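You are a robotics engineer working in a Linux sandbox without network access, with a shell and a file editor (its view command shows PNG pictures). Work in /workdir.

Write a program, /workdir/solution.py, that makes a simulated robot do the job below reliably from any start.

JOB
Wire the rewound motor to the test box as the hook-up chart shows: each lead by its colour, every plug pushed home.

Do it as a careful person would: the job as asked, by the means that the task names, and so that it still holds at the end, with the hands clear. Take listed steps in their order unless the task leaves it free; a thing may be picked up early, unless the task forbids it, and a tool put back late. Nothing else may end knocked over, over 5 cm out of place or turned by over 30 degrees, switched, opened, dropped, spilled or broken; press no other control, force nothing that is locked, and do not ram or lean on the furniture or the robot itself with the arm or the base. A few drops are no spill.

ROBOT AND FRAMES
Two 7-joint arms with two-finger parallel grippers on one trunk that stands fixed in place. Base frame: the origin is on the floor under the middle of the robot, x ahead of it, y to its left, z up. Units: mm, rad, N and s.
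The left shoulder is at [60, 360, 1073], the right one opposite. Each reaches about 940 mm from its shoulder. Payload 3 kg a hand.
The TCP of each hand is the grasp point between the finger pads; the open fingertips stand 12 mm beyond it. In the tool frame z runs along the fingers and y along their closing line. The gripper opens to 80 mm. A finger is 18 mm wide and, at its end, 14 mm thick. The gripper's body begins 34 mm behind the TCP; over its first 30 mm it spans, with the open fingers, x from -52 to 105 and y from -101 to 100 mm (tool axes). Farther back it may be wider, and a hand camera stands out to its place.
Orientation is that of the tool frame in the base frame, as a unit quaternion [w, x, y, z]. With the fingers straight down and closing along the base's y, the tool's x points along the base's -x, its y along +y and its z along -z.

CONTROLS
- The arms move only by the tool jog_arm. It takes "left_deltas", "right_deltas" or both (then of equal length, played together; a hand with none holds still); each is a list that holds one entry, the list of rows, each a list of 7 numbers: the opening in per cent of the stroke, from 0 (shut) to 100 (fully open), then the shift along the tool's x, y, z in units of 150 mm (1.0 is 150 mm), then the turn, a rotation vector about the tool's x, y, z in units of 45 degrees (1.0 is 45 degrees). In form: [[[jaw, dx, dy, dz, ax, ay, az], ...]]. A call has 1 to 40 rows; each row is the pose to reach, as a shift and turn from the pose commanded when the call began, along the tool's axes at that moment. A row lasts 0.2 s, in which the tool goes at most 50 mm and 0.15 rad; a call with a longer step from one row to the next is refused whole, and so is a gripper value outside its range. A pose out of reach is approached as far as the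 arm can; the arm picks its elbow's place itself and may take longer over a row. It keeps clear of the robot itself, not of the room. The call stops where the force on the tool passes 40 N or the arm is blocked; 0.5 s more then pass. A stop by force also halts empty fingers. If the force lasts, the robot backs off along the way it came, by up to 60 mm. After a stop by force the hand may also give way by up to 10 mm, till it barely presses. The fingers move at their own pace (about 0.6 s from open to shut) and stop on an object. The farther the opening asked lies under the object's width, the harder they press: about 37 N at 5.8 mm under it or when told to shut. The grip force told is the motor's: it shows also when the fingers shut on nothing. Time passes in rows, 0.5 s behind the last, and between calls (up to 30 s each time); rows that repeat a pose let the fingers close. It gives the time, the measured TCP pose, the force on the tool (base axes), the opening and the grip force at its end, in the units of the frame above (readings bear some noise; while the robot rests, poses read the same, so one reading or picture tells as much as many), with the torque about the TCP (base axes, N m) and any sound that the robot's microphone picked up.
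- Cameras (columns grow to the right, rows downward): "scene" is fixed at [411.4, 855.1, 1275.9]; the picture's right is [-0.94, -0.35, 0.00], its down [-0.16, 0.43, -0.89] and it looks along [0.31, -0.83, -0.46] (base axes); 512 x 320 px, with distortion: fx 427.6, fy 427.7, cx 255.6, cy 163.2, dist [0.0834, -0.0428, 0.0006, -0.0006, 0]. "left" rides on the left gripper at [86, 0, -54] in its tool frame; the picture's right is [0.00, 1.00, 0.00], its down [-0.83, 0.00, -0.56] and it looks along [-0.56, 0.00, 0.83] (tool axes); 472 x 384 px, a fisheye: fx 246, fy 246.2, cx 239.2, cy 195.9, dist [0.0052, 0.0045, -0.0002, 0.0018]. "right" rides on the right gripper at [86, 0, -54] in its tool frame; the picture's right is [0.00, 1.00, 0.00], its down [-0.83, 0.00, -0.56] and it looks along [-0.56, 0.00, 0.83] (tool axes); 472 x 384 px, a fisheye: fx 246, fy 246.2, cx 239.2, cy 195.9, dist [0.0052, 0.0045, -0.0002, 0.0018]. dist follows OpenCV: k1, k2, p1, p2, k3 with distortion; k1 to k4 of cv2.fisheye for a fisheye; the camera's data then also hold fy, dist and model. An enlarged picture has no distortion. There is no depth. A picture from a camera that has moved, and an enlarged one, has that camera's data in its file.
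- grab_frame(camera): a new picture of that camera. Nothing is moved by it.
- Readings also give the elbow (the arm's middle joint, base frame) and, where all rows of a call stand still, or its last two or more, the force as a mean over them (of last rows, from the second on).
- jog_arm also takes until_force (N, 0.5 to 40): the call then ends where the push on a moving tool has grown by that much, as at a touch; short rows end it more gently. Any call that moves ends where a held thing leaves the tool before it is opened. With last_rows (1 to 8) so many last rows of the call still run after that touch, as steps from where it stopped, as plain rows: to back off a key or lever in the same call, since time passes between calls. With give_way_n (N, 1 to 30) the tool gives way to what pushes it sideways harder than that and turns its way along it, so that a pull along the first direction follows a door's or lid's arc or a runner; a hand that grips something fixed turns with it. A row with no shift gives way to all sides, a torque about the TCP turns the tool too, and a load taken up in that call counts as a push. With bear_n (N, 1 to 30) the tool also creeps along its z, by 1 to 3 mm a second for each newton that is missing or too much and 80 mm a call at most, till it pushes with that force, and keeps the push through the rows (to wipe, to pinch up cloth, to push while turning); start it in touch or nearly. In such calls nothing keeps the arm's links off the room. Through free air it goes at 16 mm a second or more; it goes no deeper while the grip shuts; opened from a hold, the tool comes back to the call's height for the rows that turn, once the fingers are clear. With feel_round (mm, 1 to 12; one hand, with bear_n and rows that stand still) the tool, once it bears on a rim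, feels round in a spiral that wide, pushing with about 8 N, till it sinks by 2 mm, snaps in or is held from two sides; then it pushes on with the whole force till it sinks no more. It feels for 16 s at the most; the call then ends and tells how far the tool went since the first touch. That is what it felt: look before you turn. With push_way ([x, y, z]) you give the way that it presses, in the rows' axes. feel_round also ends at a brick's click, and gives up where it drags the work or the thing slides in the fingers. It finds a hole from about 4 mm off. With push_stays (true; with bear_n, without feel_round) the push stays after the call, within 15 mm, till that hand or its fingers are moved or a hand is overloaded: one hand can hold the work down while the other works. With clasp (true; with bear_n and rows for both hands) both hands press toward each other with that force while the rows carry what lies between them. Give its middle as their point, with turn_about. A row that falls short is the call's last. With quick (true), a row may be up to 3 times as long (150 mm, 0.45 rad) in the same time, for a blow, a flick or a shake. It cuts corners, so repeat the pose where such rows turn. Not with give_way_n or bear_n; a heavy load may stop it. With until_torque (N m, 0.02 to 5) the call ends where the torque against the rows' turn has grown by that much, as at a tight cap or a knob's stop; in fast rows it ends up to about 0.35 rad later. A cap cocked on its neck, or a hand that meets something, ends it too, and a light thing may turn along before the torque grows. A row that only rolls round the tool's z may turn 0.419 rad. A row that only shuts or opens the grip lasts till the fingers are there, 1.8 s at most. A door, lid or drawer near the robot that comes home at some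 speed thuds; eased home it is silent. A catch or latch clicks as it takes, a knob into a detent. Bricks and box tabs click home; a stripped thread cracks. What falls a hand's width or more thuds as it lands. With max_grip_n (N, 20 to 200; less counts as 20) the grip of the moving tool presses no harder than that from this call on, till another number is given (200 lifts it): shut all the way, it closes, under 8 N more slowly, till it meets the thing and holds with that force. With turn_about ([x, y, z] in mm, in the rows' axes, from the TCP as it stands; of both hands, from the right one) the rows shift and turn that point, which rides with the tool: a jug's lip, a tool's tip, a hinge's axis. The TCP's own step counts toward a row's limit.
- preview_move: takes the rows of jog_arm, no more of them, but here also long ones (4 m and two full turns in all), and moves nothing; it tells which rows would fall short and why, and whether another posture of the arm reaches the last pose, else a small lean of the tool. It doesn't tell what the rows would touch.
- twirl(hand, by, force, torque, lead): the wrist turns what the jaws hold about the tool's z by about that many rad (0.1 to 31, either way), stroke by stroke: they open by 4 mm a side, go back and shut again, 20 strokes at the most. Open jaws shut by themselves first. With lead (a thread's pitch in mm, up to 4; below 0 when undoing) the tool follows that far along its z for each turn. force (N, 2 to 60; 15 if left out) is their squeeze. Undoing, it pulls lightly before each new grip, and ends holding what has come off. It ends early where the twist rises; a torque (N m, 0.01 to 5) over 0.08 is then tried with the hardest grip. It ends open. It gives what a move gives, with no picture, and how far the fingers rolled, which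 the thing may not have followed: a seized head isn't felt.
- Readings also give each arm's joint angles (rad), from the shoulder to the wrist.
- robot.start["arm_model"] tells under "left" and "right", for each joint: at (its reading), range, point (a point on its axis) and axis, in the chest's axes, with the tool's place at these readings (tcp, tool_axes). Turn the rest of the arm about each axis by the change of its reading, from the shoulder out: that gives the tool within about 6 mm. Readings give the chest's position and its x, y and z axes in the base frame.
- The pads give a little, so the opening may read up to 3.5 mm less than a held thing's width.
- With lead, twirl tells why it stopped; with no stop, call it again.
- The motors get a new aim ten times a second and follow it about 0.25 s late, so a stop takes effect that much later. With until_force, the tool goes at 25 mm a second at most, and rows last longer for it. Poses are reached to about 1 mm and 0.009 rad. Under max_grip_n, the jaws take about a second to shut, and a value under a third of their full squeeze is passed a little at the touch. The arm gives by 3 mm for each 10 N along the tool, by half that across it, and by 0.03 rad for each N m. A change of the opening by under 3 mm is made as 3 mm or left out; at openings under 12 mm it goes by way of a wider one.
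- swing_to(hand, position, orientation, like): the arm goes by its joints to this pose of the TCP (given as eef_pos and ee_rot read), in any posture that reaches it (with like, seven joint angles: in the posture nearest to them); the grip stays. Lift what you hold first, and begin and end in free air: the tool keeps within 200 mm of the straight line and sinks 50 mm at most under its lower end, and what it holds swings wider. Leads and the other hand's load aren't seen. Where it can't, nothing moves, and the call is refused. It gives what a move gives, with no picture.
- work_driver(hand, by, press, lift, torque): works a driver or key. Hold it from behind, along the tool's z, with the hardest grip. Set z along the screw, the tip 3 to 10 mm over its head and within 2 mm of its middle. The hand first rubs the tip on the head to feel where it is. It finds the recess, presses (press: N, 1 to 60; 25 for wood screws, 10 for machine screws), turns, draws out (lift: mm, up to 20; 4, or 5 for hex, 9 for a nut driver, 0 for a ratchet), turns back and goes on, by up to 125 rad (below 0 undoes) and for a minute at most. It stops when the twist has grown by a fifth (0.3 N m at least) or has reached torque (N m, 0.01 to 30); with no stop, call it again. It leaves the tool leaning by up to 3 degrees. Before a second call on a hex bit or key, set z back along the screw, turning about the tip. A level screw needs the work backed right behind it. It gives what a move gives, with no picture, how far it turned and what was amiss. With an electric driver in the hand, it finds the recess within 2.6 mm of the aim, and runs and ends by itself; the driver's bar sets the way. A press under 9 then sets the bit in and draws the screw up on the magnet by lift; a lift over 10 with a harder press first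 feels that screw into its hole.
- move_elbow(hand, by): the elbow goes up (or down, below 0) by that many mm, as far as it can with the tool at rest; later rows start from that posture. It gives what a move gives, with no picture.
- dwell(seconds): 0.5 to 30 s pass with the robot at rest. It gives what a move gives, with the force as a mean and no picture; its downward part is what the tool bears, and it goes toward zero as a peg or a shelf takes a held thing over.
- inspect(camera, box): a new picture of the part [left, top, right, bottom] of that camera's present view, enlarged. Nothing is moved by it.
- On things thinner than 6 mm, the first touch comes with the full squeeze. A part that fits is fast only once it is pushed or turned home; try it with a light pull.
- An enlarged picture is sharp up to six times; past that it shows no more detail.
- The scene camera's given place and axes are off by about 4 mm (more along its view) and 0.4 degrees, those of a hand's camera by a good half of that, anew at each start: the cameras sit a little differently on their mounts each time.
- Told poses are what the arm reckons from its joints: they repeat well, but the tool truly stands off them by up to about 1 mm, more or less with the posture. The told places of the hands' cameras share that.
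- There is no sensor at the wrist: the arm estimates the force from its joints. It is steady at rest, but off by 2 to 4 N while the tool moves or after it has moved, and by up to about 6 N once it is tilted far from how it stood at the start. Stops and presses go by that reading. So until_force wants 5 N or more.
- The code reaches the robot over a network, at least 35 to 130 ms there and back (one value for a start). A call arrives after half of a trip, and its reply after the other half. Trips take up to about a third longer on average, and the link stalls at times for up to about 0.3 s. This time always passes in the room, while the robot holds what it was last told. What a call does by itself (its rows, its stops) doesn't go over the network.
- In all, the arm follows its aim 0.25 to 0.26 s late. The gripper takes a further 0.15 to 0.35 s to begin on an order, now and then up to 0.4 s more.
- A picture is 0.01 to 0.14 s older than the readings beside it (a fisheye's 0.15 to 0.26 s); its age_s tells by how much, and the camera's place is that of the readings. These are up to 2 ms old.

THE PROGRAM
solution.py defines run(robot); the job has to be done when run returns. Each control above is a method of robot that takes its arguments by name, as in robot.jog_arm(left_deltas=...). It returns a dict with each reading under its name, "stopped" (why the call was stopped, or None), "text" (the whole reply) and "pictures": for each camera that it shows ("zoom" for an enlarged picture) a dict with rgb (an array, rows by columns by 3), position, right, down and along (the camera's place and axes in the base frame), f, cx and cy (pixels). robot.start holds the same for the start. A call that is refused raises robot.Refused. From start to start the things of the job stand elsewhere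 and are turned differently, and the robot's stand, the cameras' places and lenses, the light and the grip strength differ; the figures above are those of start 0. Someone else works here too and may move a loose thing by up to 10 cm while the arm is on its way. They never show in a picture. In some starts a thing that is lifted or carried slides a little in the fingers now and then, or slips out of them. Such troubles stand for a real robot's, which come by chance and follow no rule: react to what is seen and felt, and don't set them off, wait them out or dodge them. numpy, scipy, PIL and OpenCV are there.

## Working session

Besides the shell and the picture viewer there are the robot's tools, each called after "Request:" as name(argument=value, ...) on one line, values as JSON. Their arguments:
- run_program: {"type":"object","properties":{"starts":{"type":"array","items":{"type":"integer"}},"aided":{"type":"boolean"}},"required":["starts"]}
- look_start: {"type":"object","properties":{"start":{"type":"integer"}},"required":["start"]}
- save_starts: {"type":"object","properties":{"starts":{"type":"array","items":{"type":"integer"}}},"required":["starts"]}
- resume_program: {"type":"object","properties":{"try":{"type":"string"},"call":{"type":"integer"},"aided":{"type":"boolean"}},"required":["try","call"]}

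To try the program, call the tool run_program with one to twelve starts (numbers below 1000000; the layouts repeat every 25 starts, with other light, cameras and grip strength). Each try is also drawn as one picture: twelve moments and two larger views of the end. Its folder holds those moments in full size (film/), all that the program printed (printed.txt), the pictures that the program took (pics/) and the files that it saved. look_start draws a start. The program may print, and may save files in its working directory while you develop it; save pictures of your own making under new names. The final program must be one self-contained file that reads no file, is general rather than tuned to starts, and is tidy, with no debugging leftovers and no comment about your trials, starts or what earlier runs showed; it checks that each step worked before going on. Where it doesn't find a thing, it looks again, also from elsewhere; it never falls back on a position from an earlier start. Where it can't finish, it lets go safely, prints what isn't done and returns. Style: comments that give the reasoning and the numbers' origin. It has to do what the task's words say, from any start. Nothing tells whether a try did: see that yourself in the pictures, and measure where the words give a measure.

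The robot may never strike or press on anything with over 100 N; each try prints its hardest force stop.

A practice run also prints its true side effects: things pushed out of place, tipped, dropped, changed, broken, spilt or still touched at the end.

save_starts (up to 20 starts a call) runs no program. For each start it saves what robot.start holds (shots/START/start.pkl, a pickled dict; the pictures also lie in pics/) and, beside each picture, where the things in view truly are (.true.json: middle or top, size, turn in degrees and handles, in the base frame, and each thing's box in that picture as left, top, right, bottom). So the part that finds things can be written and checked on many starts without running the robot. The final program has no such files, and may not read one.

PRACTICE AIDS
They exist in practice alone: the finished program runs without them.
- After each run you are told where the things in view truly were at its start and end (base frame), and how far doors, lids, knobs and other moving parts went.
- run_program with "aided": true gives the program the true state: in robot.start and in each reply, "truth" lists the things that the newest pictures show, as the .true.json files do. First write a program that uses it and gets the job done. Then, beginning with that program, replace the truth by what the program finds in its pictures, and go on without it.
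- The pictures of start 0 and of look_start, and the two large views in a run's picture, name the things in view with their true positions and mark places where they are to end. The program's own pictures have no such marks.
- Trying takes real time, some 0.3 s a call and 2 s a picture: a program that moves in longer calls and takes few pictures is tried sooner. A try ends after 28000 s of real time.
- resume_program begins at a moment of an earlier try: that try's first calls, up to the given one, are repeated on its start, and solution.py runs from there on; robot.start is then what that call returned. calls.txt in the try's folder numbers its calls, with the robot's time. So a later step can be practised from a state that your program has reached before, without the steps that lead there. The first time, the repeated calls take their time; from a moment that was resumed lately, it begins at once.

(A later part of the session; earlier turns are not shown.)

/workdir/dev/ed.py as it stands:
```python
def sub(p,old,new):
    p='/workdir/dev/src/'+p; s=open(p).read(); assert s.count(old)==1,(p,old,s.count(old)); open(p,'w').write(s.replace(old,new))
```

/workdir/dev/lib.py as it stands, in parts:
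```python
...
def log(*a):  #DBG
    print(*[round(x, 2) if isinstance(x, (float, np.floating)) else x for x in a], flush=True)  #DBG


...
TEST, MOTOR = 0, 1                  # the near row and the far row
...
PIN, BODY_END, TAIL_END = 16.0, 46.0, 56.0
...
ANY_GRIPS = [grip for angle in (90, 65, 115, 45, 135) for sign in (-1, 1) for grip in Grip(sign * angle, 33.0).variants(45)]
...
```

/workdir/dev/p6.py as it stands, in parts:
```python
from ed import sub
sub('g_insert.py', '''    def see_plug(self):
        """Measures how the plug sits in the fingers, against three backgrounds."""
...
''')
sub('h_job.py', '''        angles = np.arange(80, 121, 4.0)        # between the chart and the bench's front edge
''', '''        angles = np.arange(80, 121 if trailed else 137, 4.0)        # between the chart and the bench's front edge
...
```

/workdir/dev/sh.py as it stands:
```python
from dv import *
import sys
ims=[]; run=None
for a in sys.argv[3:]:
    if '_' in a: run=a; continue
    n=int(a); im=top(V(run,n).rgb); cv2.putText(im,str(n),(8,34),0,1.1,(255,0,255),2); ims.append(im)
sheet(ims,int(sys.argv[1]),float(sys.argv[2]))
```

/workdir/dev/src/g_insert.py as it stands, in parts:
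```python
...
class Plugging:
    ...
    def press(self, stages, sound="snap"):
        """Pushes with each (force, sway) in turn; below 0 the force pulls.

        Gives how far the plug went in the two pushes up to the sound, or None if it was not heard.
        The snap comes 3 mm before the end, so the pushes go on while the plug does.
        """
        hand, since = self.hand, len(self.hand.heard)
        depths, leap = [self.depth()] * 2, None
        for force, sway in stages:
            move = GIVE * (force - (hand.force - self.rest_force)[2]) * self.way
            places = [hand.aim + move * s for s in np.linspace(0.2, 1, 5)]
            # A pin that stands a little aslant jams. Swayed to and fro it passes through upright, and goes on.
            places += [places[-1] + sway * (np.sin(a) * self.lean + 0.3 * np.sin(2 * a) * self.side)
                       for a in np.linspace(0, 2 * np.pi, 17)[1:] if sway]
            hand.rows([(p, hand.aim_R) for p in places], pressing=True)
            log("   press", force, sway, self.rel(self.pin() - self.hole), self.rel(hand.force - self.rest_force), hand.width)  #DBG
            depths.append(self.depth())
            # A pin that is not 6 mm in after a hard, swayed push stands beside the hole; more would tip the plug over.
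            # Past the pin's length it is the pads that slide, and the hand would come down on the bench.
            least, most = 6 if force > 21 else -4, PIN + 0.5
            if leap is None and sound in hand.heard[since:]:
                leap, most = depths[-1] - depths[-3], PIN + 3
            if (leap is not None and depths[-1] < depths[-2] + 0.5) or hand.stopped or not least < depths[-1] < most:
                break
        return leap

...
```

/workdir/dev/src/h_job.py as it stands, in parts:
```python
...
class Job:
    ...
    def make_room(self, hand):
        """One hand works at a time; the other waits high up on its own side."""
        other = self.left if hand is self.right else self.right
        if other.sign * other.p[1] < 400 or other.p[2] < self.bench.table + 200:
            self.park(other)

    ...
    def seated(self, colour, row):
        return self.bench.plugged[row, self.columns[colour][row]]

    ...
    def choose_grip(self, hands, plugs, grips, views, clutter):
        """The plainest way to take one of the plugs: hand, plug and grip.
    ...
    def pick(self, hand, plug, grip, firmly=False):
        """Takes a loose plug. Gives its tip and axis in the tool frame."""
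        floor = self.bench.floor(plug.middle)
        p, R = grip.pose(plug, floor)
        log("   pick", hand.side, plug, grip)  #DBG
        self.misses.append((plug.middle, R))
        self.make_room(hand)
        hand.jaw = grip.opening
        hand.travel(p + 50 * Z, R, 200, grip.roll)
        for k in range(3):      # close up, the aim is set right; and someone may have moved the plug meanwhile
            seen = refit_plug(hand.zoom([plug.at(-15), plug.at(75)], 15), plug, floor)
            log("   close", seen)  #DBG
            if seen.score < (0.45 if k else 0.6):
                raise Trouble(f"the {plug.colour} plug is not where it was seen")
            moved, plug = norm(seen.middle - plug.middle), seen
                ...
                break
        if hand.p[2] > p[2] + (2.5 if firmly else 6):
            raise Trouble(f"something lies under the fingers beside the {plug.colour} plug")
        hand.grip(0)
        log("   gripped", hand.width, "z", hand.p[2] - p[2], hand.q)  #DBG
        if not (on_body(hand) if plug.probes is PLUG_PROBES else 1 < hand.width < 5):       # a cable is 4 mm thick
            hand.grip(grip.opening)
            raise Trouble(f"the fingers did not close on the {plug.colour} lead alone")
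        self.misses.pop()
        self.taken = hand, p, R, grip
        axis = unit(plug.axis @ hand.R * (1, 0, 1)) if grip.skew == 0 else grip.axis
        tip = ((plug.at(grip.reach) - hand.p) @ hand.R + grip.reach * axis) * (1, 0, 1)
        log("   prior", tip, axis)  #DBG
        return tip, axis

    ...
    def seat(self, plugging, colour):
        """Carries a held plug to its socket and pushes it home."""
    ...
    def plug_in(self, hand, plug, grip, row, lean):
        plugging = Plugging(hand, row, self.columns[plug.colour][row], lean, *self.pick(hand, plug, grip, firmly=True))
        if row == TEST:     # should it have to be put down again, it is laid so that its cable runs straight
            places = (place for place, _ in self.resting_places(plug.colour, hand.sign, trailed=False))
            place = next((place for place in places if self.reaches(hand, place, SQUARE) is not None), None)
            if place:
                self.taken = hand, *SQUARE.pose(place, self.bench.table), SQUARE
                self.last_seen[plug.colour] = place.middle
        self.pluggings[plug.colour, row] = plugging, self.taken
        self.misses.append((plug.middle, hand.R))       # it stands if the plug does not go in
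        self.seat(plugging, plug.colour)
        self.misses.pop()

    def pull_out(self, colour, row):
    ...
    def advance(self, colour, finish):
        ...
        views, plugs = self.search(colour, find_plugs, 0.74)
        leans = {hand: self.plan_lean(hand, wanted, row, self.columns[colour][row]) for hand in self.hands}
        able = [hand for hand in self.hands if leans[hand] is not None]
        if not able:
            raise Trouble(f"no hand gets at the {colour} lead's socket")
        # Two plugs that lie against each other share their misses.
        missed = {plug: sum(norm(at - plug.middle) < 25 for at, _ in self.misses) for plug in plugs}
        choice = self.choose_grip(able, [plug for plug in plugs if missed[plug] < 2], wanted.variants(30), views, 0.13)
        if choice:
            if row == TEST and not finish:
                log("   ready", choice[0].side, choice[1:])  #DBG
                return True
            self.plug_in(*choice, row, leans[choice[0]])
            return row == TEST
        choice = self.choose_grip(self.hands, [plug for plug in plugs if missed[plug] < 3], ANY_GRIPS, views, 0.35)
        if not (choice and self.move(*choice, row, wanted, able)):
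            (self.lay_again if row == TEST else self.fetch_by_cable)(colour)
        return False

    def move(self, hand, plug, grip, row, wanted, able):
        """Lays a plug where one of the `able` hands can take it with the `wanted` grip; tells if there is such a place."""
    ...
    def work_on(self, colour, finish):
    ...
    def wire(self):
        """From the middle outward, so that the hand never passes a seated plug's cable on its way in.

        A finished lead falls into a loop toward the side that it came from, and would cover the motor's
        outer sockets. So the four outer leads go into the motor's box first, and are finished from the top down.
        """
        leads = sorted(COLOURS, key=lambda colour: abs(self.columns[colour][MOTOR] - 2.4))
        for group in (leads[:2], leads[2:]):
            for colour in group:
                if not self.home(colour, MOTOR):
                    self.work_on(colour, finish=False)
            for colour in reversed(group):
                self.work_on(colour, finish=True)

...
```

```bash
cd /workdir/dev && W=260 ./lg2.sh 063_start184
```

```text
frames 13 1.06 | chart [0 2 4 1 3 5] [0 1 2 3 4 5] [1 5 3 2 0 4] 0.9 0.66 0.33 [np.float64(0.98), np.float64(0.95)] | The chart asks for red from test socket 1 to motor socket 2; yellow from test socket 3 to motor socket 4; green from test socket 5 to motor so
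[9] black 1 False | s [<[735 -300 724] yaw 86 s 0.81>, <[779 -302 724] yaw 85 s 0.73>] | pick right <black [735 -300 724] yaw 86 s 0.81> <grip 44 skew 0 open 26> | rest <black [757 -300 724] yaw -124 s 1.00> way -104 low 14.0 | IN right clear 0.62 misses 0 pre
[18] black 0 False | s [<[766 -305 724] yaw -130 s 0.74>] | ready right (<black [766 -305 724] yaw -130 s 0.74>, <grip -90 skew -15 open 31>) | 
[20] yellow 1 False | s [<[736 150 724] yaw -96 s 0.87>, <[778 146 724] yaw -90 s 0.84>] | move to <yellow [607 220 724] yaw 90 s 1.00> | pick left <yellow [778 146 724] yaw -90 s 0.84> <grip -90 skew 0 open 26> | 
[24] yellow 1 False | s [<[615 226 724] yaw 96 s 0.91>, <[719 128 724] yaw -14 s 0.81>] | pick right <yellow [615 226 724] yaw 96 s 0.91> <grip 44 skew 0 open 26> | rest <yellow [712 -324 724] yaw -136 s 1.00> way -116 low 14.0 | IN right clear 0.55 misses 0 p
[33] yellow 0 False | s [<[681 -350 724] yaw -128 s 0.93>] | ready right (<yellow [681 -350 724] yaw -128 s 0.93>, <grip -90 skew 0 open 26>) | 
[35] yellow 0 True | s [<[681 -349 724] yaw -128 s 0.89>] | pick right <yellow [681 -349 724] yaw -128 s 0.89> <grip -90 skew 0 open 26> | 
    [39] ! With the yellow lead, something lies under the fingers beside the yellow plug; looking again. 
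[39] yellow 0 True | s [<[680 -349 724] yaw -130 s 0.90>] | pick right <yellow [680 -349 724] yaw -130 s 0.90> <grip -90 skew -15 open 31> | 
    [43] ! With the yellow lead, something lies under the fingers beside the yellow plug; looking again. 
[43] yellow 0 True | s [<[680 -349 724] yaw -130 s 0.89>] | move to <yellow [672 -299 724] yaw -128 s 1.00> | pick right <yellow [680 -349 724] yaw -130 s 0.89> <grip 65 skew 0 open 21> | 
[47] yellow 0 True | s [<[711 -262 724] yaw -158 s 0.80>] | 
    [49] ! lay again yellow 
    [49] ! heard: pop rest <yellow [772 -344 724] yaw -120 s 1.00> way -100 low 14.0 | IN right clear 0.63 misses 1 press 24 err [0.24 0.21 -16.1] leap 5.11 reach 41.6 | 
[54] yellow 0 True | s [<[770 -323 724] yaw -120 s 0.81>] | move to <yellow [672 -299 724] yaw -128 s 1.00> | pick right <yellow [770 -323 724] yaw -120 s 0.81> <grip 65 skew 0 open 26> | 
    [58] ! With the yellow lead, the fingers did not close on the yellow lead alone; looking again. 
[58] yellow 0 True | s [<[772 -319 724] yaw -120 s 0.79>] | move to <yellow [672 -299 724] yaw -128 s 1.00> | pick right <yellow [772 -319 724] yaw -120 s 0.79> <grip 90 skew 0 open 26> | 
    [62] ! With the yellow lead, something lies under the fingers beside the yellow plug; looking again. 
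[62] yellow 0 True | s [<[773 -319 724] yaw -121 s 0.80>] | move to <yellow [672 -299 724] yaw -128 s 1.00> | pick right <yellow [773 -319 724] yaw -121 s 0.80> <grip -90 skew 0 open 26> | 
    [66] ! With the yellow lead, something lies under the fingers beside the yellow plug; looking again. 
[66] black 0 True | s [<[771 -295 724] yaw -133 s 0.72>] | s [<[772 -295 724] yaw -132 s 0.74>] | move to <black [712 -284 724] yaw -116 s 1.00> | pick right <black [772 -295 724] yaw -132 s 0.74> <grip -135 skew 0 open 26> | 
[72] black 0 True | s [] | s [] | s [<[707 -283 724] yaw -149 s 0.69>] | s [] | s [] | 
    [82] ! lay again black 
    [82] ! heard: pop rest <black [804 -307 724] yaw -112 s 1.00> way -92 low 14.0 | IN right clear 0.67 misses 3 press 22 err [0.15 -0.48 -15.87] leap 5.87 reach 40.8 | 
[87] black 0 True | s [<[788 -309 724] yaw -122 s 0.80>] | 
    [89] ! lay again black 
    [89] ! heard: pop rest <black [757 -300 724] yaw -124 s 1.00> way -104 low 14.0 | IN right clear 0.62 misses 1 press 22 err [0.63 0.07 -16.19] leap 7.38 reach 39.3 | 
[94] black 0 True | s [<[758 -309 724] yaw -132 s 0.74>] | s [<[759 -308 724] yaw -132 s 0.75>] | 
    [98] ! lay again black 
    [98] ! heard: pop rest <black [712 -284 724] yaw -136 s 1.00> way -116 low 14.0 | IN right clear 0.62 misses 1 press 22 err [-0.15 0.09 -15.98] leap 6.39 reach 37.4 | 
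[103] black 0 True | s [<[676 -326 724] yaw -138 s 0.69>] | s [<[679 -323 724] yaw -138 s 0.76>] | pick right <black [679 -323 724] yaw -138 s 0.76> <grip -90 skew 0 open 26> | 
    [109] ! With the black lead, something lies under the fingers beside the black plug; looking again. 
[109] black 0 True | s [<[680 -324 724] yaw -139 s 0.72>] | s [<[681 -322 724] yaw -138 s 0.78>] | pick right <black [681 -322 724] yaw -138 s 0.78> <grip -90 skew 0 open 26> | 
    [115] ! With the black lead, something lies under the fingers beside the black plug; looking again. 
[115] black 0 True | s [<[681 -324 724] yaw -138 s 0.71>] | s [<[682 -322 724] yaw -138 s 0.79>] | move to <black [672 -259 724] yaw -128 s 1.00> | pick right <black [682 -322 724] yaw -138 s 0.79> <grip 90 skew 0 open 26> | 
[121] red 1 False | s [<[622 112 724] yaw -113 s 0.94>, <[664 89 724] yaw -116 s 0.94>] | pick left <red [664 89 724] yaw -116 s 0.94> <grip 44 skew 0 open 26> | rest <red [749 116 724] yaw 132 s 1.00> way 112 low 14.0 | IN left clear 0.7 misses 5 press 22 err
[130] red 0 False | s [<[779 122 724] yaw 125 s 0.91>] | ready left (<red [779 122 724] yaw 125 s 0.91>, <grip -90 skew 15 open 31>) | 
[132] white 1 False | s [<[822 -307 724] yaw 80 s 0.94>, <[865 -314 724] yaw 80 s 0.89>] | pick right <white [822 -307 724] yaw 80 s 0.94> <grip 44 skew -15 open 31> | rest <white [771 -322 724] yaw -124 s 1.00> way -104 low 14.0 | IN right clear 0.55 misses 0
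[141] white 0 False | s [<[775 -318 724] yaw -120 s 0.91>] | 
    [143] ! lay again white 
    [143] ! heard: pop rest <white [738 -310 724] yaw -136 s 1.00> way -116 low 14.0 | IN right clear 0.68 misses 1 press 24 err [0.84 0.15 -16.34] leap 6.07 reach 39.8 | 
[148] white 0 False | s [<[709 -382 724] yaw -127 s 0.93>] | ready right (<white [709 -382 724] yaw -127 s 0.93>, <grip -90 skew 0 open 26>) | 
[150] green 1 False | s [<[833 112 724] yaw -75 s 0.87>, <[875 122 724] yaw -73 s 0.83>] | pick left <green [833 112 724] yaw -75 s 0.87> <grip 44 skew 0 open 26> | rest <green [807 150 724] yaw 112 s 1.00> way 92 low 14.0 | IN left clear 0.67 misses 0 press 2
[159] green 0 False | s [<[815 144 724] yaw 106 s 0.88>] | move to <green [700 166 724] yaw 124 s 1.00> | pick left <green [815 144 724] yaw 106 s 0.88> <grip -115 skew 0 open 26> | 
[163] green 0 False | s [<[701 162 724] yaw 123 s 0.94>] | ready left (<green [701 162 724] yaw 123 s 0.94>, <grip -90 skew 0 open 26>) | 
[165] blue 1 False | s [<[617 -314 724] yaw 116 s 0.86>, <[683 -279 724] yaw 102 s 0.73>] | pick right <blue [617 -314 724] yaw 116 s 0.86> <grip 44 skew 0 open 26> | rest <blue [796 -348 724] yaw -116 s 1.00> way -96 low 14.0 | IN right clear 0.64 misses 0 pr
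[174] blue 0 False | s [<[804 -322 724] yaw -113 s 0.79>] | move to <blue [700 -365 724] yaw -124 s 1.00> | pick right <blue [804 -322 724] yaw -113 s 0.79> <grip -115 skew 0 open 26> | 
[178] blue 0 False | s [<[699 -362 724] yaw -124 s 0.88>] | move to <blue [678 -348 724] yaw -132 s 1.00> | pick right <blue [699 -362 724] yaw -124 s 0.88> <grip 90 skew 0 open 26> | 
[182] blue 0 False | s [<[676 -344 724] yaw -127 s 0.90>] | 
    [184] ! lay again blue 
    [184] ! heard: pop rest <blue [766 -342 724] yaw -128 s 1.00> way -108 low 14.0 | IN right clear 0.71 misses 0 press 20 err [0.76 0.23 -15.85] leap 7.45 reach 41.8 | 
[189] blue 0 False | s [<[731 -378 724] yaw -120 s 0.87>] | ready right (<blue [731 -378 724] yaw -120 s 0.87>, <grip -90 skew -15 open 31>) | 
[191] blue 0 True | s [<[731 -378 724] yaw -120 s 0.83>] | pick right <blue [731 -378 724] yaw -120 s 0.83> <grip -90 skew -15 open 31> | IN right clear 0.72 misses 0 press 22 err [-2.02 -0.25 -18.04] leap 5.17 reach 41.8 | 
[200] green 0 True | s [<[701 162 724] yaw 123 s 0.94>] | pick left <green [701 162 724] yaw 123 s 0.94> <grip -90 skew 0 open 26> | IN left clear 0.53 misses 0 press 22 err [-0.87 0.05 -17.27] leap 5.43 reach 39.8 | 
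[209] white 0 True | s [<[669 -271 724] yaw -168 s 0.97>] | move to <white [689 -317 724] yaw -128 s 1.00> | pick right <white [669 -271 724] yaw -168 s 0.97> <grip -90 skew 0 open 21> | 
[213] white 0 True | s [<[688 -315 724] yaw -136 s 0.95>] | move to <white [712 -332 724] yaw -120 s 1.00> | pick right <white [688 -315 724] yaw -136 s 0.95> <grip 90 skew 0 open 26> | 
[217] white 0 True | s [<[712 -332 724] yaw -125 s 0.94>] | pick right <white [712 -332 724] yaw -125 s 0.94> <grip -90 skew -15 open 31> | IN right clear 0.59 misses 0 press 22 err [-0.96 -0.33 -17.83] leap 5.76 reach 44.0 | 
[226] red 0 True | s [<[779 123 724] yaw 126 s 0.93>] | pick left <red [779 123 724] yaw 126 s 0.93> <grip -90 skew 15 open 31> | IN left clear 0.53 misses 0 press 22 err [-1.53 -0.52 -16.57] leap 4.39 reach 41.3 | 
    [237] ! check [-0.02 -0.12 0.83 0.86 -0.24 0.1 -0.22 -0.24 0.05 -0.43 -0.09 -0.3] [-0.13 -0.32 0.65 0.67 -0.21 0.08 -0.24 -0.32 0.11 -0.43 -0.06 -0.28] [0, 0] 
[237] yellow 0 True | s [<[713 -274 724] yaw -140 s 0.84>, <[776 -247 724] yaw 9 s 0.66>] | move to <yellow [672 -299 724] yaw -128 s 1.00> | pick right <yellow [713 -274 724] yaw -140 s 0.84> <grip 90 skew 30 open 38> | 
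[241] yellow 0 True | s [<[668 -299 724] yaw -130 s 0.89>] | pick right <yellow [668 -299 724] yaw -130 s 0.89> <grip -90 skew 0 open 26> | IN right clear 0.57 misses 0 press 24 err [-0.86 -0.48 -19.38] leap 4.87 reach 43.1 | 
[250] black 0 True | s [<[673 -246 724] yaw -168 s 0.76>] | move to <black [712 -284 724] yaw -116 s 1.00> | pick right <black [673 -246 724] yaw -168 s 0.76> <grip -90 skew 45 open 49> | 
    [253] ! With the black lead, the black plug is not where it was seen; looking again. 
[253] black 0 True | s [<[673 -246 724] yaw -168 s 0.77>] | move to <black [712 -284 724] yaw -116 s 1.00> | pick right <black [673 -246 724] yaw -168 s 0.77> <grip -90 skew 45 open 49> | 
    [256] ! With the black lead, the black plug is not where it was seen; looking again. 
[256] black 0 True | s [<[673 -246 724] yaw -168 s 0.75>] | move to <black [712 -284 724] yaw -116 s 1.00> | pick right <black [673 -246 724] yaw -168 s 0.75> <grip -90 skew 45 open 49> | 
    [259] ! With the black lead, the black plug is not where it was seen; looking again. 
[259] black 0 True | s [<[673 -246 724] yaw -168 s 0.76>] | 
    [261] ! lay again black 
    [261] ! heard: pop rest <black [804 -307 724] yaw -112 s 1.00> way -92 low 14.0 | 
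    [261] ! stopped right [771. -136.7 805.4] the force on the tool passed its limit at 53 N (the readings are from after the stop); the commanded pose is now the measured one [-0.1 -5.7 1.3] 
    [261] ! With the black lead, the hand was stopped as it carried the black lead; looking again. 
[261] black 1 True | s [<[780 -346 724] yaw -81 s 0.83>, <[742 -305 724] yaw 56 s 0.77>] | pick right <black [780 -346 724] yaw -81 s 0.83> <grip 44 skew -15 open 31> | rest <black [712 -284 724] yaw -136 s 1.00> way -116 low 14.0 | 
    [269] ! stopped right [802.8 -93.4 819.5] the force on the tool passed its limit at 45 N (the readings are from after the stop); the commanded pose is now the measured one [-12.9 -2.8 -1.4] 
    [269] ! With the black lead, the hand was stopped on its way to the socket; looking again. (misses 0, clear ['0.48']) 
[269] black 1 True | s [<[753 -330 724] yaw -146 s 0.72>, <[767 -399 724] yaw 14 s 0.70>] | s [<[767 -399 724] yaw 14 s 0.72>, <[754 -329 724] yaw -148 s 0.72>] | s [] | s [] | s [<[767 -396 724] yaw 23 s 0.74>] | pick right <black [767 -396 724] yaw 23 s 0.74
    [285] ! stopped right [803.2 -93.5 815.1] the force on the tool passed its limit at 42 N (the readings are from after the stop); the commanded pose is now the measured one [-15.3 -2. -0.5] 
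    [285] ! With the black lead, the hand was stopped on its way to the socket; looking again. (misses 0, clear ['0.46']) 
[285] black 1 True | s [<[769 -401 724] yaw 12 s 0.74>] | s [<[769 -401 724] yaw 12 s 0.73>] | s [] | s [] | s [<[769 -398 724] yaw 21 s 0.76>] | pick right <black [769 -398 724] yaw 21 s 0.76> <grip 44 skew 0 open 26> | rest <black [757 -300 724] yaw -124 s 1
    [305] ! check [0.01 -0.02 -0.18 0.81 -0.22 0.1 -0.21 -0.2 -0.01 -0.03 -0.13 -0.03] [-0.12 -0.25 -0.26 0.65 -0.21 0.08 -0.24 -0.32 0.06 -0.3 0.14 -0.19] [0, 0] 
[305] black 0 True | s [<[745 -328 724] yaw -73 s 0.80>] | move to <black [672 -259 724] yaw -128 s 1.00> | pick right <black [745 -328 724] yaw -73 s 0.80> <grip -90 skew 0 open 26> | 
[309] black 0 True | s [<[685 -272 724] yaw -108 s 0.80>] | move to <black [712 -284 724] yaw -116 s 1.00> | pick right <black [685 -272 724] yaw -108 s 0.80> <grip 90 skew 0 open 26> | 
[313] black 0 True | s [<[713 -288 724] yaw -100 s 0.79>] | pick right <black [713 -288 724] yaw -100 s 0.79> <grip -90 skew -30 open 33> | IN right clear 0.59 misses 0 press 24 err [-1.59 -0.16 -19.97] leap 4.8 reach 43.5 | 
    [324] ! check [-0.02 -0.04 -0.09 0.02 -0.22 0.14 -0.21 -0.22 0.02 -0.03 0.18 -0.17] [-0.08 -0.23 -0.29 0.06 -0.21 0.08 -0.24 -0.35 0.04 0.01 0.14 -0.2] [0, 0] All twelve plugs have snapped home. | 
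    [324] ! DONE 12 [[1, 1, 1, 1, 1, 1], [1, 1, 1, 1, 1, 1]] 3259.6 3262.4 
```

```bash
cd /workdir/dev && f=/workdir/runs/063_start184/printed.txt; awk '/picture 35 /,/picture 47 /' $f | cut -c1-260; echo ......; awk '/picture 123 /,/picture 131 /' $f | cut -c1-200
```

```text
   picture 35 right t 302.1
search yellow [ 712.4  -324.51  724.9 ] [<yellow [ 681.1 -350.3  724.9] yaw -128 dip -0 s 0.93>]
   ready right (<yellow [ 681.1 -350.3  724.9] yaw -128 dip -0 s 0.93>, <grip -90 skew 0 open 26>)
===== yellow 0 True
   picture 36 right t 306.9
   picture 37 right t 308.4
search yellow [ 681.13 -350.34  724.9 ] [<yellow [ 681.8 -349.7  724.9] yaw -128 dip -0 s 0.89>]
   pick right <yellow [ 681.8 -349.7  724.9] yaw -128 dip -0 s 0.89> <grip -90 skew 0 open 26>
   picture 38 right t 319.3
   close <yellow [ 682.7 -350.4  724.9] yaw -127 dip -0 s 0.95>
   picture 39 right t 321.8
   close <yellow [ 682.7 -350.3  724.9] yaw -127 dip -0 s 0.92>
   stopped right [ 688.1 -344.9  735.8] stopped in row 8 (right hand): the force on the tool changed by as much as was asked; the commanded pose now lies on the row's line, as far along as the tool got [ 0.4 -0.2  1.5]
   stopped right [ 687.8 -344.7  735.8] stopped in row 3 (right hand): the force on the tool changed by as much as was asked; the commanded pose now lies on the row's line, as far along as the tool got [ 1.4 -0.6  1.1]
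With the yellow lead, something lies under the fingers beside the yellow plug; looking again.
===== yellow 0 True
   picture 40 right t 346.6
   picture 41 right t 348.3
search yellow [ 681.8  -349.67  724.9 ] [<yellow [ 680.5 -349.   724.9] yaw -130 dip -0 s 0.90>]
   pick right <yellow [ 680.5 -349.   724.9] yaw -130 dip -0 s 0.90> <grip -90 skew -15 open 31>
   picture 42 right t 358.5
   close <yellow [ 681.3 -349.7  724.9] yaw -129 dip -0 s 0.95>
   picture 43 right t 361.1
   close <yellow [ 681.  -349.4  724.9] yaw -128 dip -0 s 0.93>
   stopped right [ 686.  -343.   735.7] stopped in row 8 (right hand): the force on the tool changed by as much as was asked; the commanded pose now lies on the row's line, as far along as the tool got [0.8 0.6 1.8]
   stopped right [ 685.9 -343.   735.6] stopped in row 3 (right hand): the force on the tool changed by as much as was asked; the commanded pose now lies on the row's line, as far along as the tool got [0.9 0.7 1.9]
With the yellow lead, something lies under the fingers beside the yellow plug; looking again.
===== yellow 0 True
   picture 44 right t 386.0
   picture 45 right t 387.7
search yellow [ 680.5  -349.03  724.9 ] [<yellow [ 680.9 -349.1  724.9] yaw -130 dip -0 s 0.89>]
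   move to <yellow [ 672.  -299.2  724.9] yaw -128 dip -0 s 1.00>
   pick right <yellow [ 680.9 -349.1  724.9] yaw -130 dip -0 s 0.89> <grip 65 skew 0 open 21>
   picture 46 right t 392.2
   close <yellow [ 679.9 -348.4  724.9] yaw -129 dip -0 s 0.95>
   picture 47 right t 394.8
......
   picture 123 left t 1194.4
search red [648.25 100.25 724.9 ] [<red [622.3 112.5 724.9] yaw -113 dip -0 s 0.94>, <red [664.9  89.7 724.9] yaw -116 dip -0 s 0.94>]
   pick left <red [664.9  89.7 724.9] yaw -116 dip -0 s 0.94> <grip 44 skew 0 open 26>
   picture 124 left t 1199.0
   close <red [661.3  91.5 724.9] yaw -117 dip -0 s 0.97>
   picture 125 left t 1201.6
   close <red [661.6  91.4 724.9] yaw -117 dip -0 s 0.97>
   gripped 11.2 z 0.04 [0.18 1.   0.06 1.46 0.83 1.1  0.76]
   prior [21.68 -0.   37.09] [ 0.7  -0.    0.72]
   rest <red [749.4 116.2 724.9] yaw 132 dip -0 s 1.00> way 112.0 low 14.0
   trailed [ 0.33  0.24 -1.47] [ 0.72  1.06 -0.26  1.44  0.1  -0.05  0.24]
   picture 126 left t 1238.7
   picture 127 left t 1241.3
   picture 128 left t 1243.2
   held [ 4.31  2.16 -4.31  0.05 -0.74 -0.  ] q 5.22 tip [21.59  1.66 43.17]
   picture 129 left t 1246.0
   socket [-3.45 -1.33  1.86] clear 0.7
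   stopped left [801.4 -41.5 806.4] stopped in row 16 (left hand): the force on the tool changed by as much as was asked; the commanded pose now lies on the row's line, as far along as the tool got [0
   picture 130 left t 1251.0
   held [-0.1  -0.19 -0.5  -0.05  0.14  0.  ] q 5.12 tip [21.14  1.57 43.46]
   hole touch [-1.37 -0.01 -0.7 ] tip moved [-0.53  0.1   0.09] tilt [ 0.03 -0.   -1.  ] reach 47.5
    miss [ 1.02 -0.71 -0.33] [-2.08 -0.72  6.3 ]
    miss [ 0.11 -0.62 -0.26] [-1.7 -0.9  6. ]
    miss [ 1.9  -0.19 -0.13] [-2.37 -0.5   6.8 ]
    miss [-1.39 -0.17 -1.53] [-2.88  0.7   4.5 ]
    miss [ 3.2  -0.28 -0.13] [-1.7  -0.59  5.5 ]
   poke -3.45 0 [-1.73 -0.13 -4.02] [-0.52  1.2   1.2 ]
   steepen 9.05
   press 14 0 [  0.77  -0.48 -10.92] [-1.25  2.11  8.6 ] 11.2
   press 18 0 [  0.92  -0.27 -12.14] [-2.17  2.32 14.4 ] 11.2
   press 20 1 [  0.7    0.1  -13.82] [-1.19  1.6  16.8 ] 11.2
   press 22 2 [  1.43  -0.18 -17.82] [-1.57  2.1  14.4 ] 11.2
   DATA left 1 sized [  0.06  -0.19 -18.52] touch [  1.43  -0.18 -17.82] leap None
   stopped left [814.4 -40.2 807.2] stopped in row 19 (left hand): the force on the tool changed by as much as was asked; the commanded pose now lies on the row's line, as far along as the tool got [ 
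    heard: snap
   press 16 2 [  2.7    1.28 -14.36] [-3.03  2.97 12.3 ] 5.4
===== red 0 False
   picture 131 left t 1312.8
```

```bash
cd /workdir/dev && python3 sh.py 4 0.5 063_start184 36 37 38 39 48 49 57 58
```

```text
(no output)
```

View /workdir/dev/m1.png

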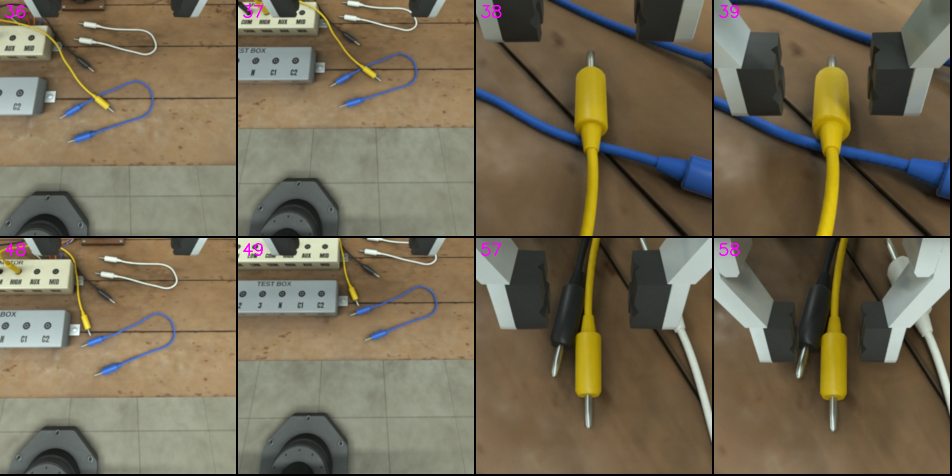

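```bash
cd /workdir/dev && f=/workdir/runs/063_start184/printed.txt; awk '/picture 251 /,/picture 254 /' $f | cut -c1-200; python3 sh.py 4 0.5 063_start184 251 253 88 95 142 183 77 78
```

```text
   picture 251 right t 2556.0
   picture 252 right t 2557.7
search black [ 671.97 -259.25  724.9 ] [<black [ 673.4 -246.4  724.9] yaw -168 dip -0 s 0.76>]
   move to <black [ 712.4 -284.5  724.9] yaw -116 dip -0 s 1.00>
   pick right <black [ 673.4 -246.4  724.9] yaw -168 dip -0 s 0.76> <grip -90 skew 45 open 49>
   picture 253 right t 2564.6
   close <black [ 675.9 -252.1  734. ] yaw -156 dip 25 s 0.35>
With the black lead, the black plug is not where it was seen; looking again.
===== black 0 True
   picture 254 right t 2578.2
```

View /workdir/dev/m1.png

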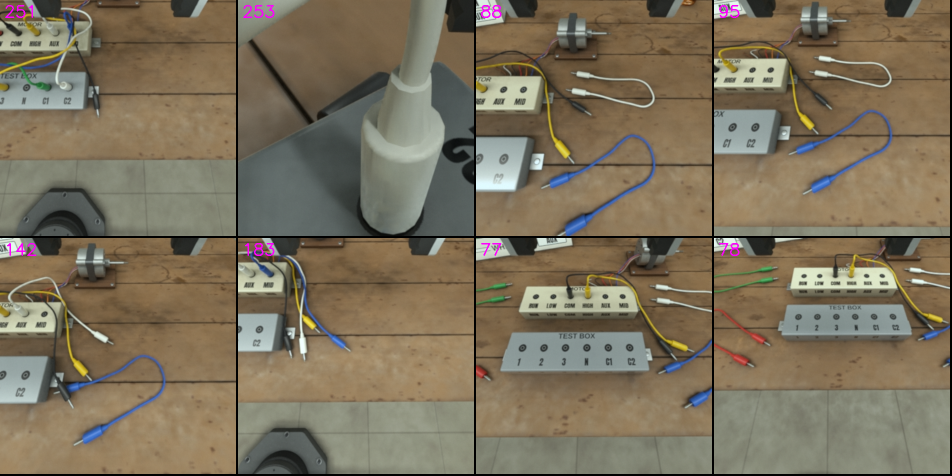

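```bash
cd /workdir/dev && cp -r src src_v9 && python3 - <<'E'
from ed import sub
sub('h_job.py', '''        self.misses.append((plug.middle, hand.R))       # it stands if the plug does not go in
        self.seat(plugging, plug.colour)
        self.misses.pop()
''', '''        self.seat(plugging, plug.colour)
''')
sub('h_job.py', '''        self.misses.append((plug.middle, R))
        self.make_room(hand)''', '''        self.misses.append((plug.middle, R))        # it counts as one till the whole step has worked
        self.make_room(hand)''')
sub('h_job.py', '''        self.misses.pop()
        self.taken = hand, p, R, grip''', '''        self.taken = hand, p, R, grip''')
sub('h_job.py', '''        if choice:
            if row == TEST and not finish:
                log("   ready", choice[0].side, choice[1:])  #DBG
                return True
            self.plug_in(*choice, row, leans[choice[0]])
            return row == TEST
        choice = self.choose_grip(self.hands, [plug for plug in plugs if missed[plug] < 3], ANY_GRIPS, views, 0.35)
        if not (choice and self.move(*choice, row, wanted, able)):
            (self.lay_again if row == TEST else self.fetch_by_cable)(colour)
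        return False
''', '''        if choice and row == TEST and not finish:
            log("   ready", choice[0].side, choice[1:])  #DBG
            return True
        if choice:
            self.plug_in(*choice, row, leans[choice[0]])
        else:
            choice = self.choose_grip(self.hands, [plug for plug in plugs if missed[plug] < 3], ANY_GRIPS, views, 0.35)
            if not (choice and self.move(*choice, row, wanted, able)):
                (self.lay_again if row == TEST else self.fetch_by_cable)(colour)
        self.misses.clear()     # the leads lie differently now
        return self.seated(colour, TEST)
''')
sub('h_job.py', '''            for colour in reversed(group):
                self.work_on(colour, finish=True)''', '''            for colour in 2 * group[::-1]:      # a plug that lay against another is free at its second turn
                self.work_on(colour, finish=True)''')
sub('g_insert.py', '''            least, most = 6 if force > 21 else -4, PIN + 0.5
            if leap is None and sound in hand.heard[since:]:
                leap, most = depths[-1] - depths[-3], PIN + 3
            if (leap is not None and depths[-1] < depths[-2] + 0.5) or hand.stopped or not least < depths[-1] < most:
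                break''', '''            least, most = 6 if force > 21 else -4, PIN + 0.5
            at_end = leap is not None and depths[-1] < depths[-2] + 0.5
            if leap is None and sound in hand.heard[since:]:
                leap, most = depths[-1] - depths[-3], PIN + 3
            if at_end or hand.stopped or not least < depths[-1] < most:
                break''')
E
python3 build.py; cat t26.py | head -40; grep -l "press 16 2" /workdir/runs/0[3-6]*/printed.txt
```

```text
1774 lines
import glob,re,numpy as np
num=lambda s:[float(x) for x in re.findall(r'-?\d+\.?\d*',s)]
seqs=[]
for f in sorted(glob.glob('../runs/0[34]*/printed.txt')):
    cur=None; reach=None
    for l in open(f):
        s=l.strip()
        if s.startswith('hole touch'): reach=num(s)[-1]
        if s.startswith('steepen'): cur=dict(f=f[8:20],d=[],F=[],snap=None,st=[],reach=reach,steep=num(s)[0])
        elif cur is not None and s.startswith('heard: snap') and cur['snap'] is None: cur['snap']=len(cur['d'])
        elif cur is not None and s.startswith('press'):
            v=num(s)
            if len(v)>=8: cur['d'].append(-v[4]); cur['F'].append(v[7]); cur['st'].append(v[0])
        elif cur is not None and s.startswith('DATA'):
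            cur['row']=int(s.split()[2]); seqs.append(cur); cur=None
print(len(seqs))
pre=np.array([c['d'][c['snap']-1] for c in seqs if c['snap']])
print('before snap',np.percentile(pre,[0,5,50,90,95,99,100]))
at=np.array([c['d'][c['snap']] for c in seqs if c['snap'] is not None])
print('at snap',np.percentile(at,[0,5,50,90,95,99,100]))
for c in seqs:
    k=c['snap']
    if k is None or (k and c['d'][k-1]>15) or c['d'][-1]>19.5:
        print(c['f'],c['row'],'reach',c['reach'],'steep',c['steep'],' '.join(('*' if i==k else '')+f"{d:.1f}/{F:.0f}" for i,(d,F) in enumerate(zip(c['d'],c['F']))))
print('----')
cs=[];gv=[]
for c in seqs:
    k=c['snap']
    if k is None: continue
    cc=10; F=3; L=[]
    for st,Fk in zip(c['st'],c['F']):
        cc+=0.62*(st-F); F=Fk; L.append(cc)
    cs.append((L[k],c['st'][k],c['f'],c['row']))
print(np.percentile([c[0] for c in cs],[50,90,95,99,100]))
print(sorted(cs)[-12:])
from collections import Counter
print(Counter(c[1] for c in cs))
/workdir/runs/041_start28/printed.txt
/workdir/runs/048_start154/printed.txt
/workdir/runs/063_start184/printed.txt
```

```bash
cd /workdir/dev && sed -i 's#0\[34\]\*#0[346]*#' t26.py && python3 t26.py | cut -c1-170; ls /workdir/runs/063_start177 | grep -v pkl; ls /workdir/runs/063_start177/film
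```

```text
428
before snap [ 8.18  10.851 12.01  13.908 14.269 14.736 15.55 ]
at snap [13.96   14.621  15.96   16.688  17.06   17.8992 20.33  ]
032_start31/ 1 reach 45.6 steep 9.42 8.2/11 8.3/16 13.7/13 15.6/18 *20.3/16
032_start32/ 1 reach 41.0 steep 9.32 3.6/15 3.6/18 3.6/19 3.6/22 3.6/26 3.5/24 3.7/27
032_start32/ 1 reach 41.7 steep 0.0 3.6/15 3.6/18 3.6/19 3.7/22 3.8/24 3.8/23 4.1/27
038_start56/ 1 reach 43.8 steep 9.26 6.9/13 7.0/18 7.0/21 12.1/14 15.5/18 *17.6/21 18.4/26 18.6/28
038_start59/ 1 reach 40.7 steep 16.69 4.7/13 4.6/18 4.8/21 5.5/20 6.6/20 9.3/23 14.0/18 28.6/2
045_start57/ 1 reach 44.8 steep 9.26 10.9/11 12.7/14 *15.6/15 18.2/18 20.1/19 29.1/13
045_start57/ 0 reach 41.2 steep 0.0 10.2/10 12.3/16 *15.7/14 17.3/21 19.4/18 23.7/18
045_start57/ 0 reach 42.1 steep 0.0 11.0/12 13.2/15 *15.9/17 17.2/19 20.0/18 26.0/20
045_start57/ 1 reach 47.1 steep 9.33 9.9/11 11.5/16 12.3/17 *17.5/14 21.0/19 22.6/23
045_start57/ 1 reach 44.8 steep 9.16 10.2/10 11.4/15 *16.3/13 17.3/18 19.1/21 20.4/25 24.8/19
045_start57/ 0 reach 40.4 steep 0.0 11.1/12 12.2/16 *16.1/14 17.8/20 20.1/20 25.6/8
045_start57/ 0 reach 43.2 steep 0.0 12.4/10 *15.9/14 16.5/18 18.4/21 20.3/18 25.2/20
045_start57/ 0 reach 40.2 steep 0.0 10.4/10 12.1/18 *15.6/14 17.9/20 19.9/17 26.4/-6
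045_start57/ 0 reach 40.5 steep 0.0 10.4/11 12.8/15 *15.7/13 18.8/20 21.4/20
045_start60/ 0 reach 41.7 steep 0.0 10.7/11 13.8/12 *16.0/18 17.2/20 19.2/21 22.6/20
045_start60/ 1 reach 47.0 steep 9.12 6.2/12 6.3/17 9.4/17 13.8/16 *18.2/14 19.9/22 21.1/23
045_start60/ 0 reach 41.0 steep 0.0 11.0/12 12.0/17 *15.8/12 18.1/21 19.7/22 23.1/18
045_start60/ 0 reach 43.3 steep 0.0 10.8/13 11.3/18 14.4/15 *16.5/19 18.9/18 23.9/18
045_start84/ 1 reach 45.4 steep 9.78 10.7/10 11.8/15 *16.2/12 17.1/19 18.4/22 19.4/23 20.1/24 20.6/27 21.2/26
045_start84/ 1 reach 43.5 steep 8.87 10.1/11 11.1/16 *14.2/13 16.0/19 17.0/22 18.5/23 23.5/17
045_start84/ 1 reach 46.0 steep 9.32 8.1/11 8.1/17 12.6/15 *16.7/13 19.4/19 20.1/22 21.1/26
045_start84/ 0 reach 36.4 steep 12.0 10.6/10 11.3/20 11.6/18 *15.7/13 17.6/24 18.7/24 20.1/24 20.2/26
048_start154 0 reach 48.6 steep 0.0 10.1/12 10.8/16 11.9/20 13.3/20 14.4/22 15.7/22 18.3/22
048_start158 0 reach 41.1 steep 0.0 9.9/11 11.5/18 12.2/20 14.6/17 *16.4/20 19.7/19
048_start60/ 1 reach 45.0 steep 14.44 10.0/11 10.1/17 15.1/12 *18.1/14 19.9/23
048_start60/ 0 reach 39.0 steep 0.0 9.2/17 9.3/18 11.5/14 *16.8/12 20.1/23
063_start177 0 reach 42.1 steep 0.0 9.7/11 11.1/17 12.4/20 14.3/16 *17.9/17 22.1/20
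063_start184 1 reach 47.5 steep 9.05 10.9/9 12.1/14 13.8/17 17.8/14
063_start184 0 reach 43.5 steep 0.0 10.2/10 11.7/18 14.0/15 *16.5/17 20.0/17
----
[24.322   28.2156  29.1952  32.15508 33.746  ]
[(30.708000000000002, 24.0, '041_start28/', 1), (30.77, 24.0, '038_start28/', 1), (30.832, 26.0, '035_start36/', 1), (30.894000000000005, 26.0, '038_start28/', 1), (31.51
Counter({20.0: 171, 18.0: 122, 22.0: 95, 24.0: 26, 26.0: 9})
calls.txt
film
film.png
pics
printed.txt
solution.py
00_0s.png
01_39s.png
02_96s.png
03_141s.png
04_207s.png
05_295s.png
06_465s.png
07_643s.png
08_795s.png
09_932s.png
10_1147s.png
11_1323s.png
```

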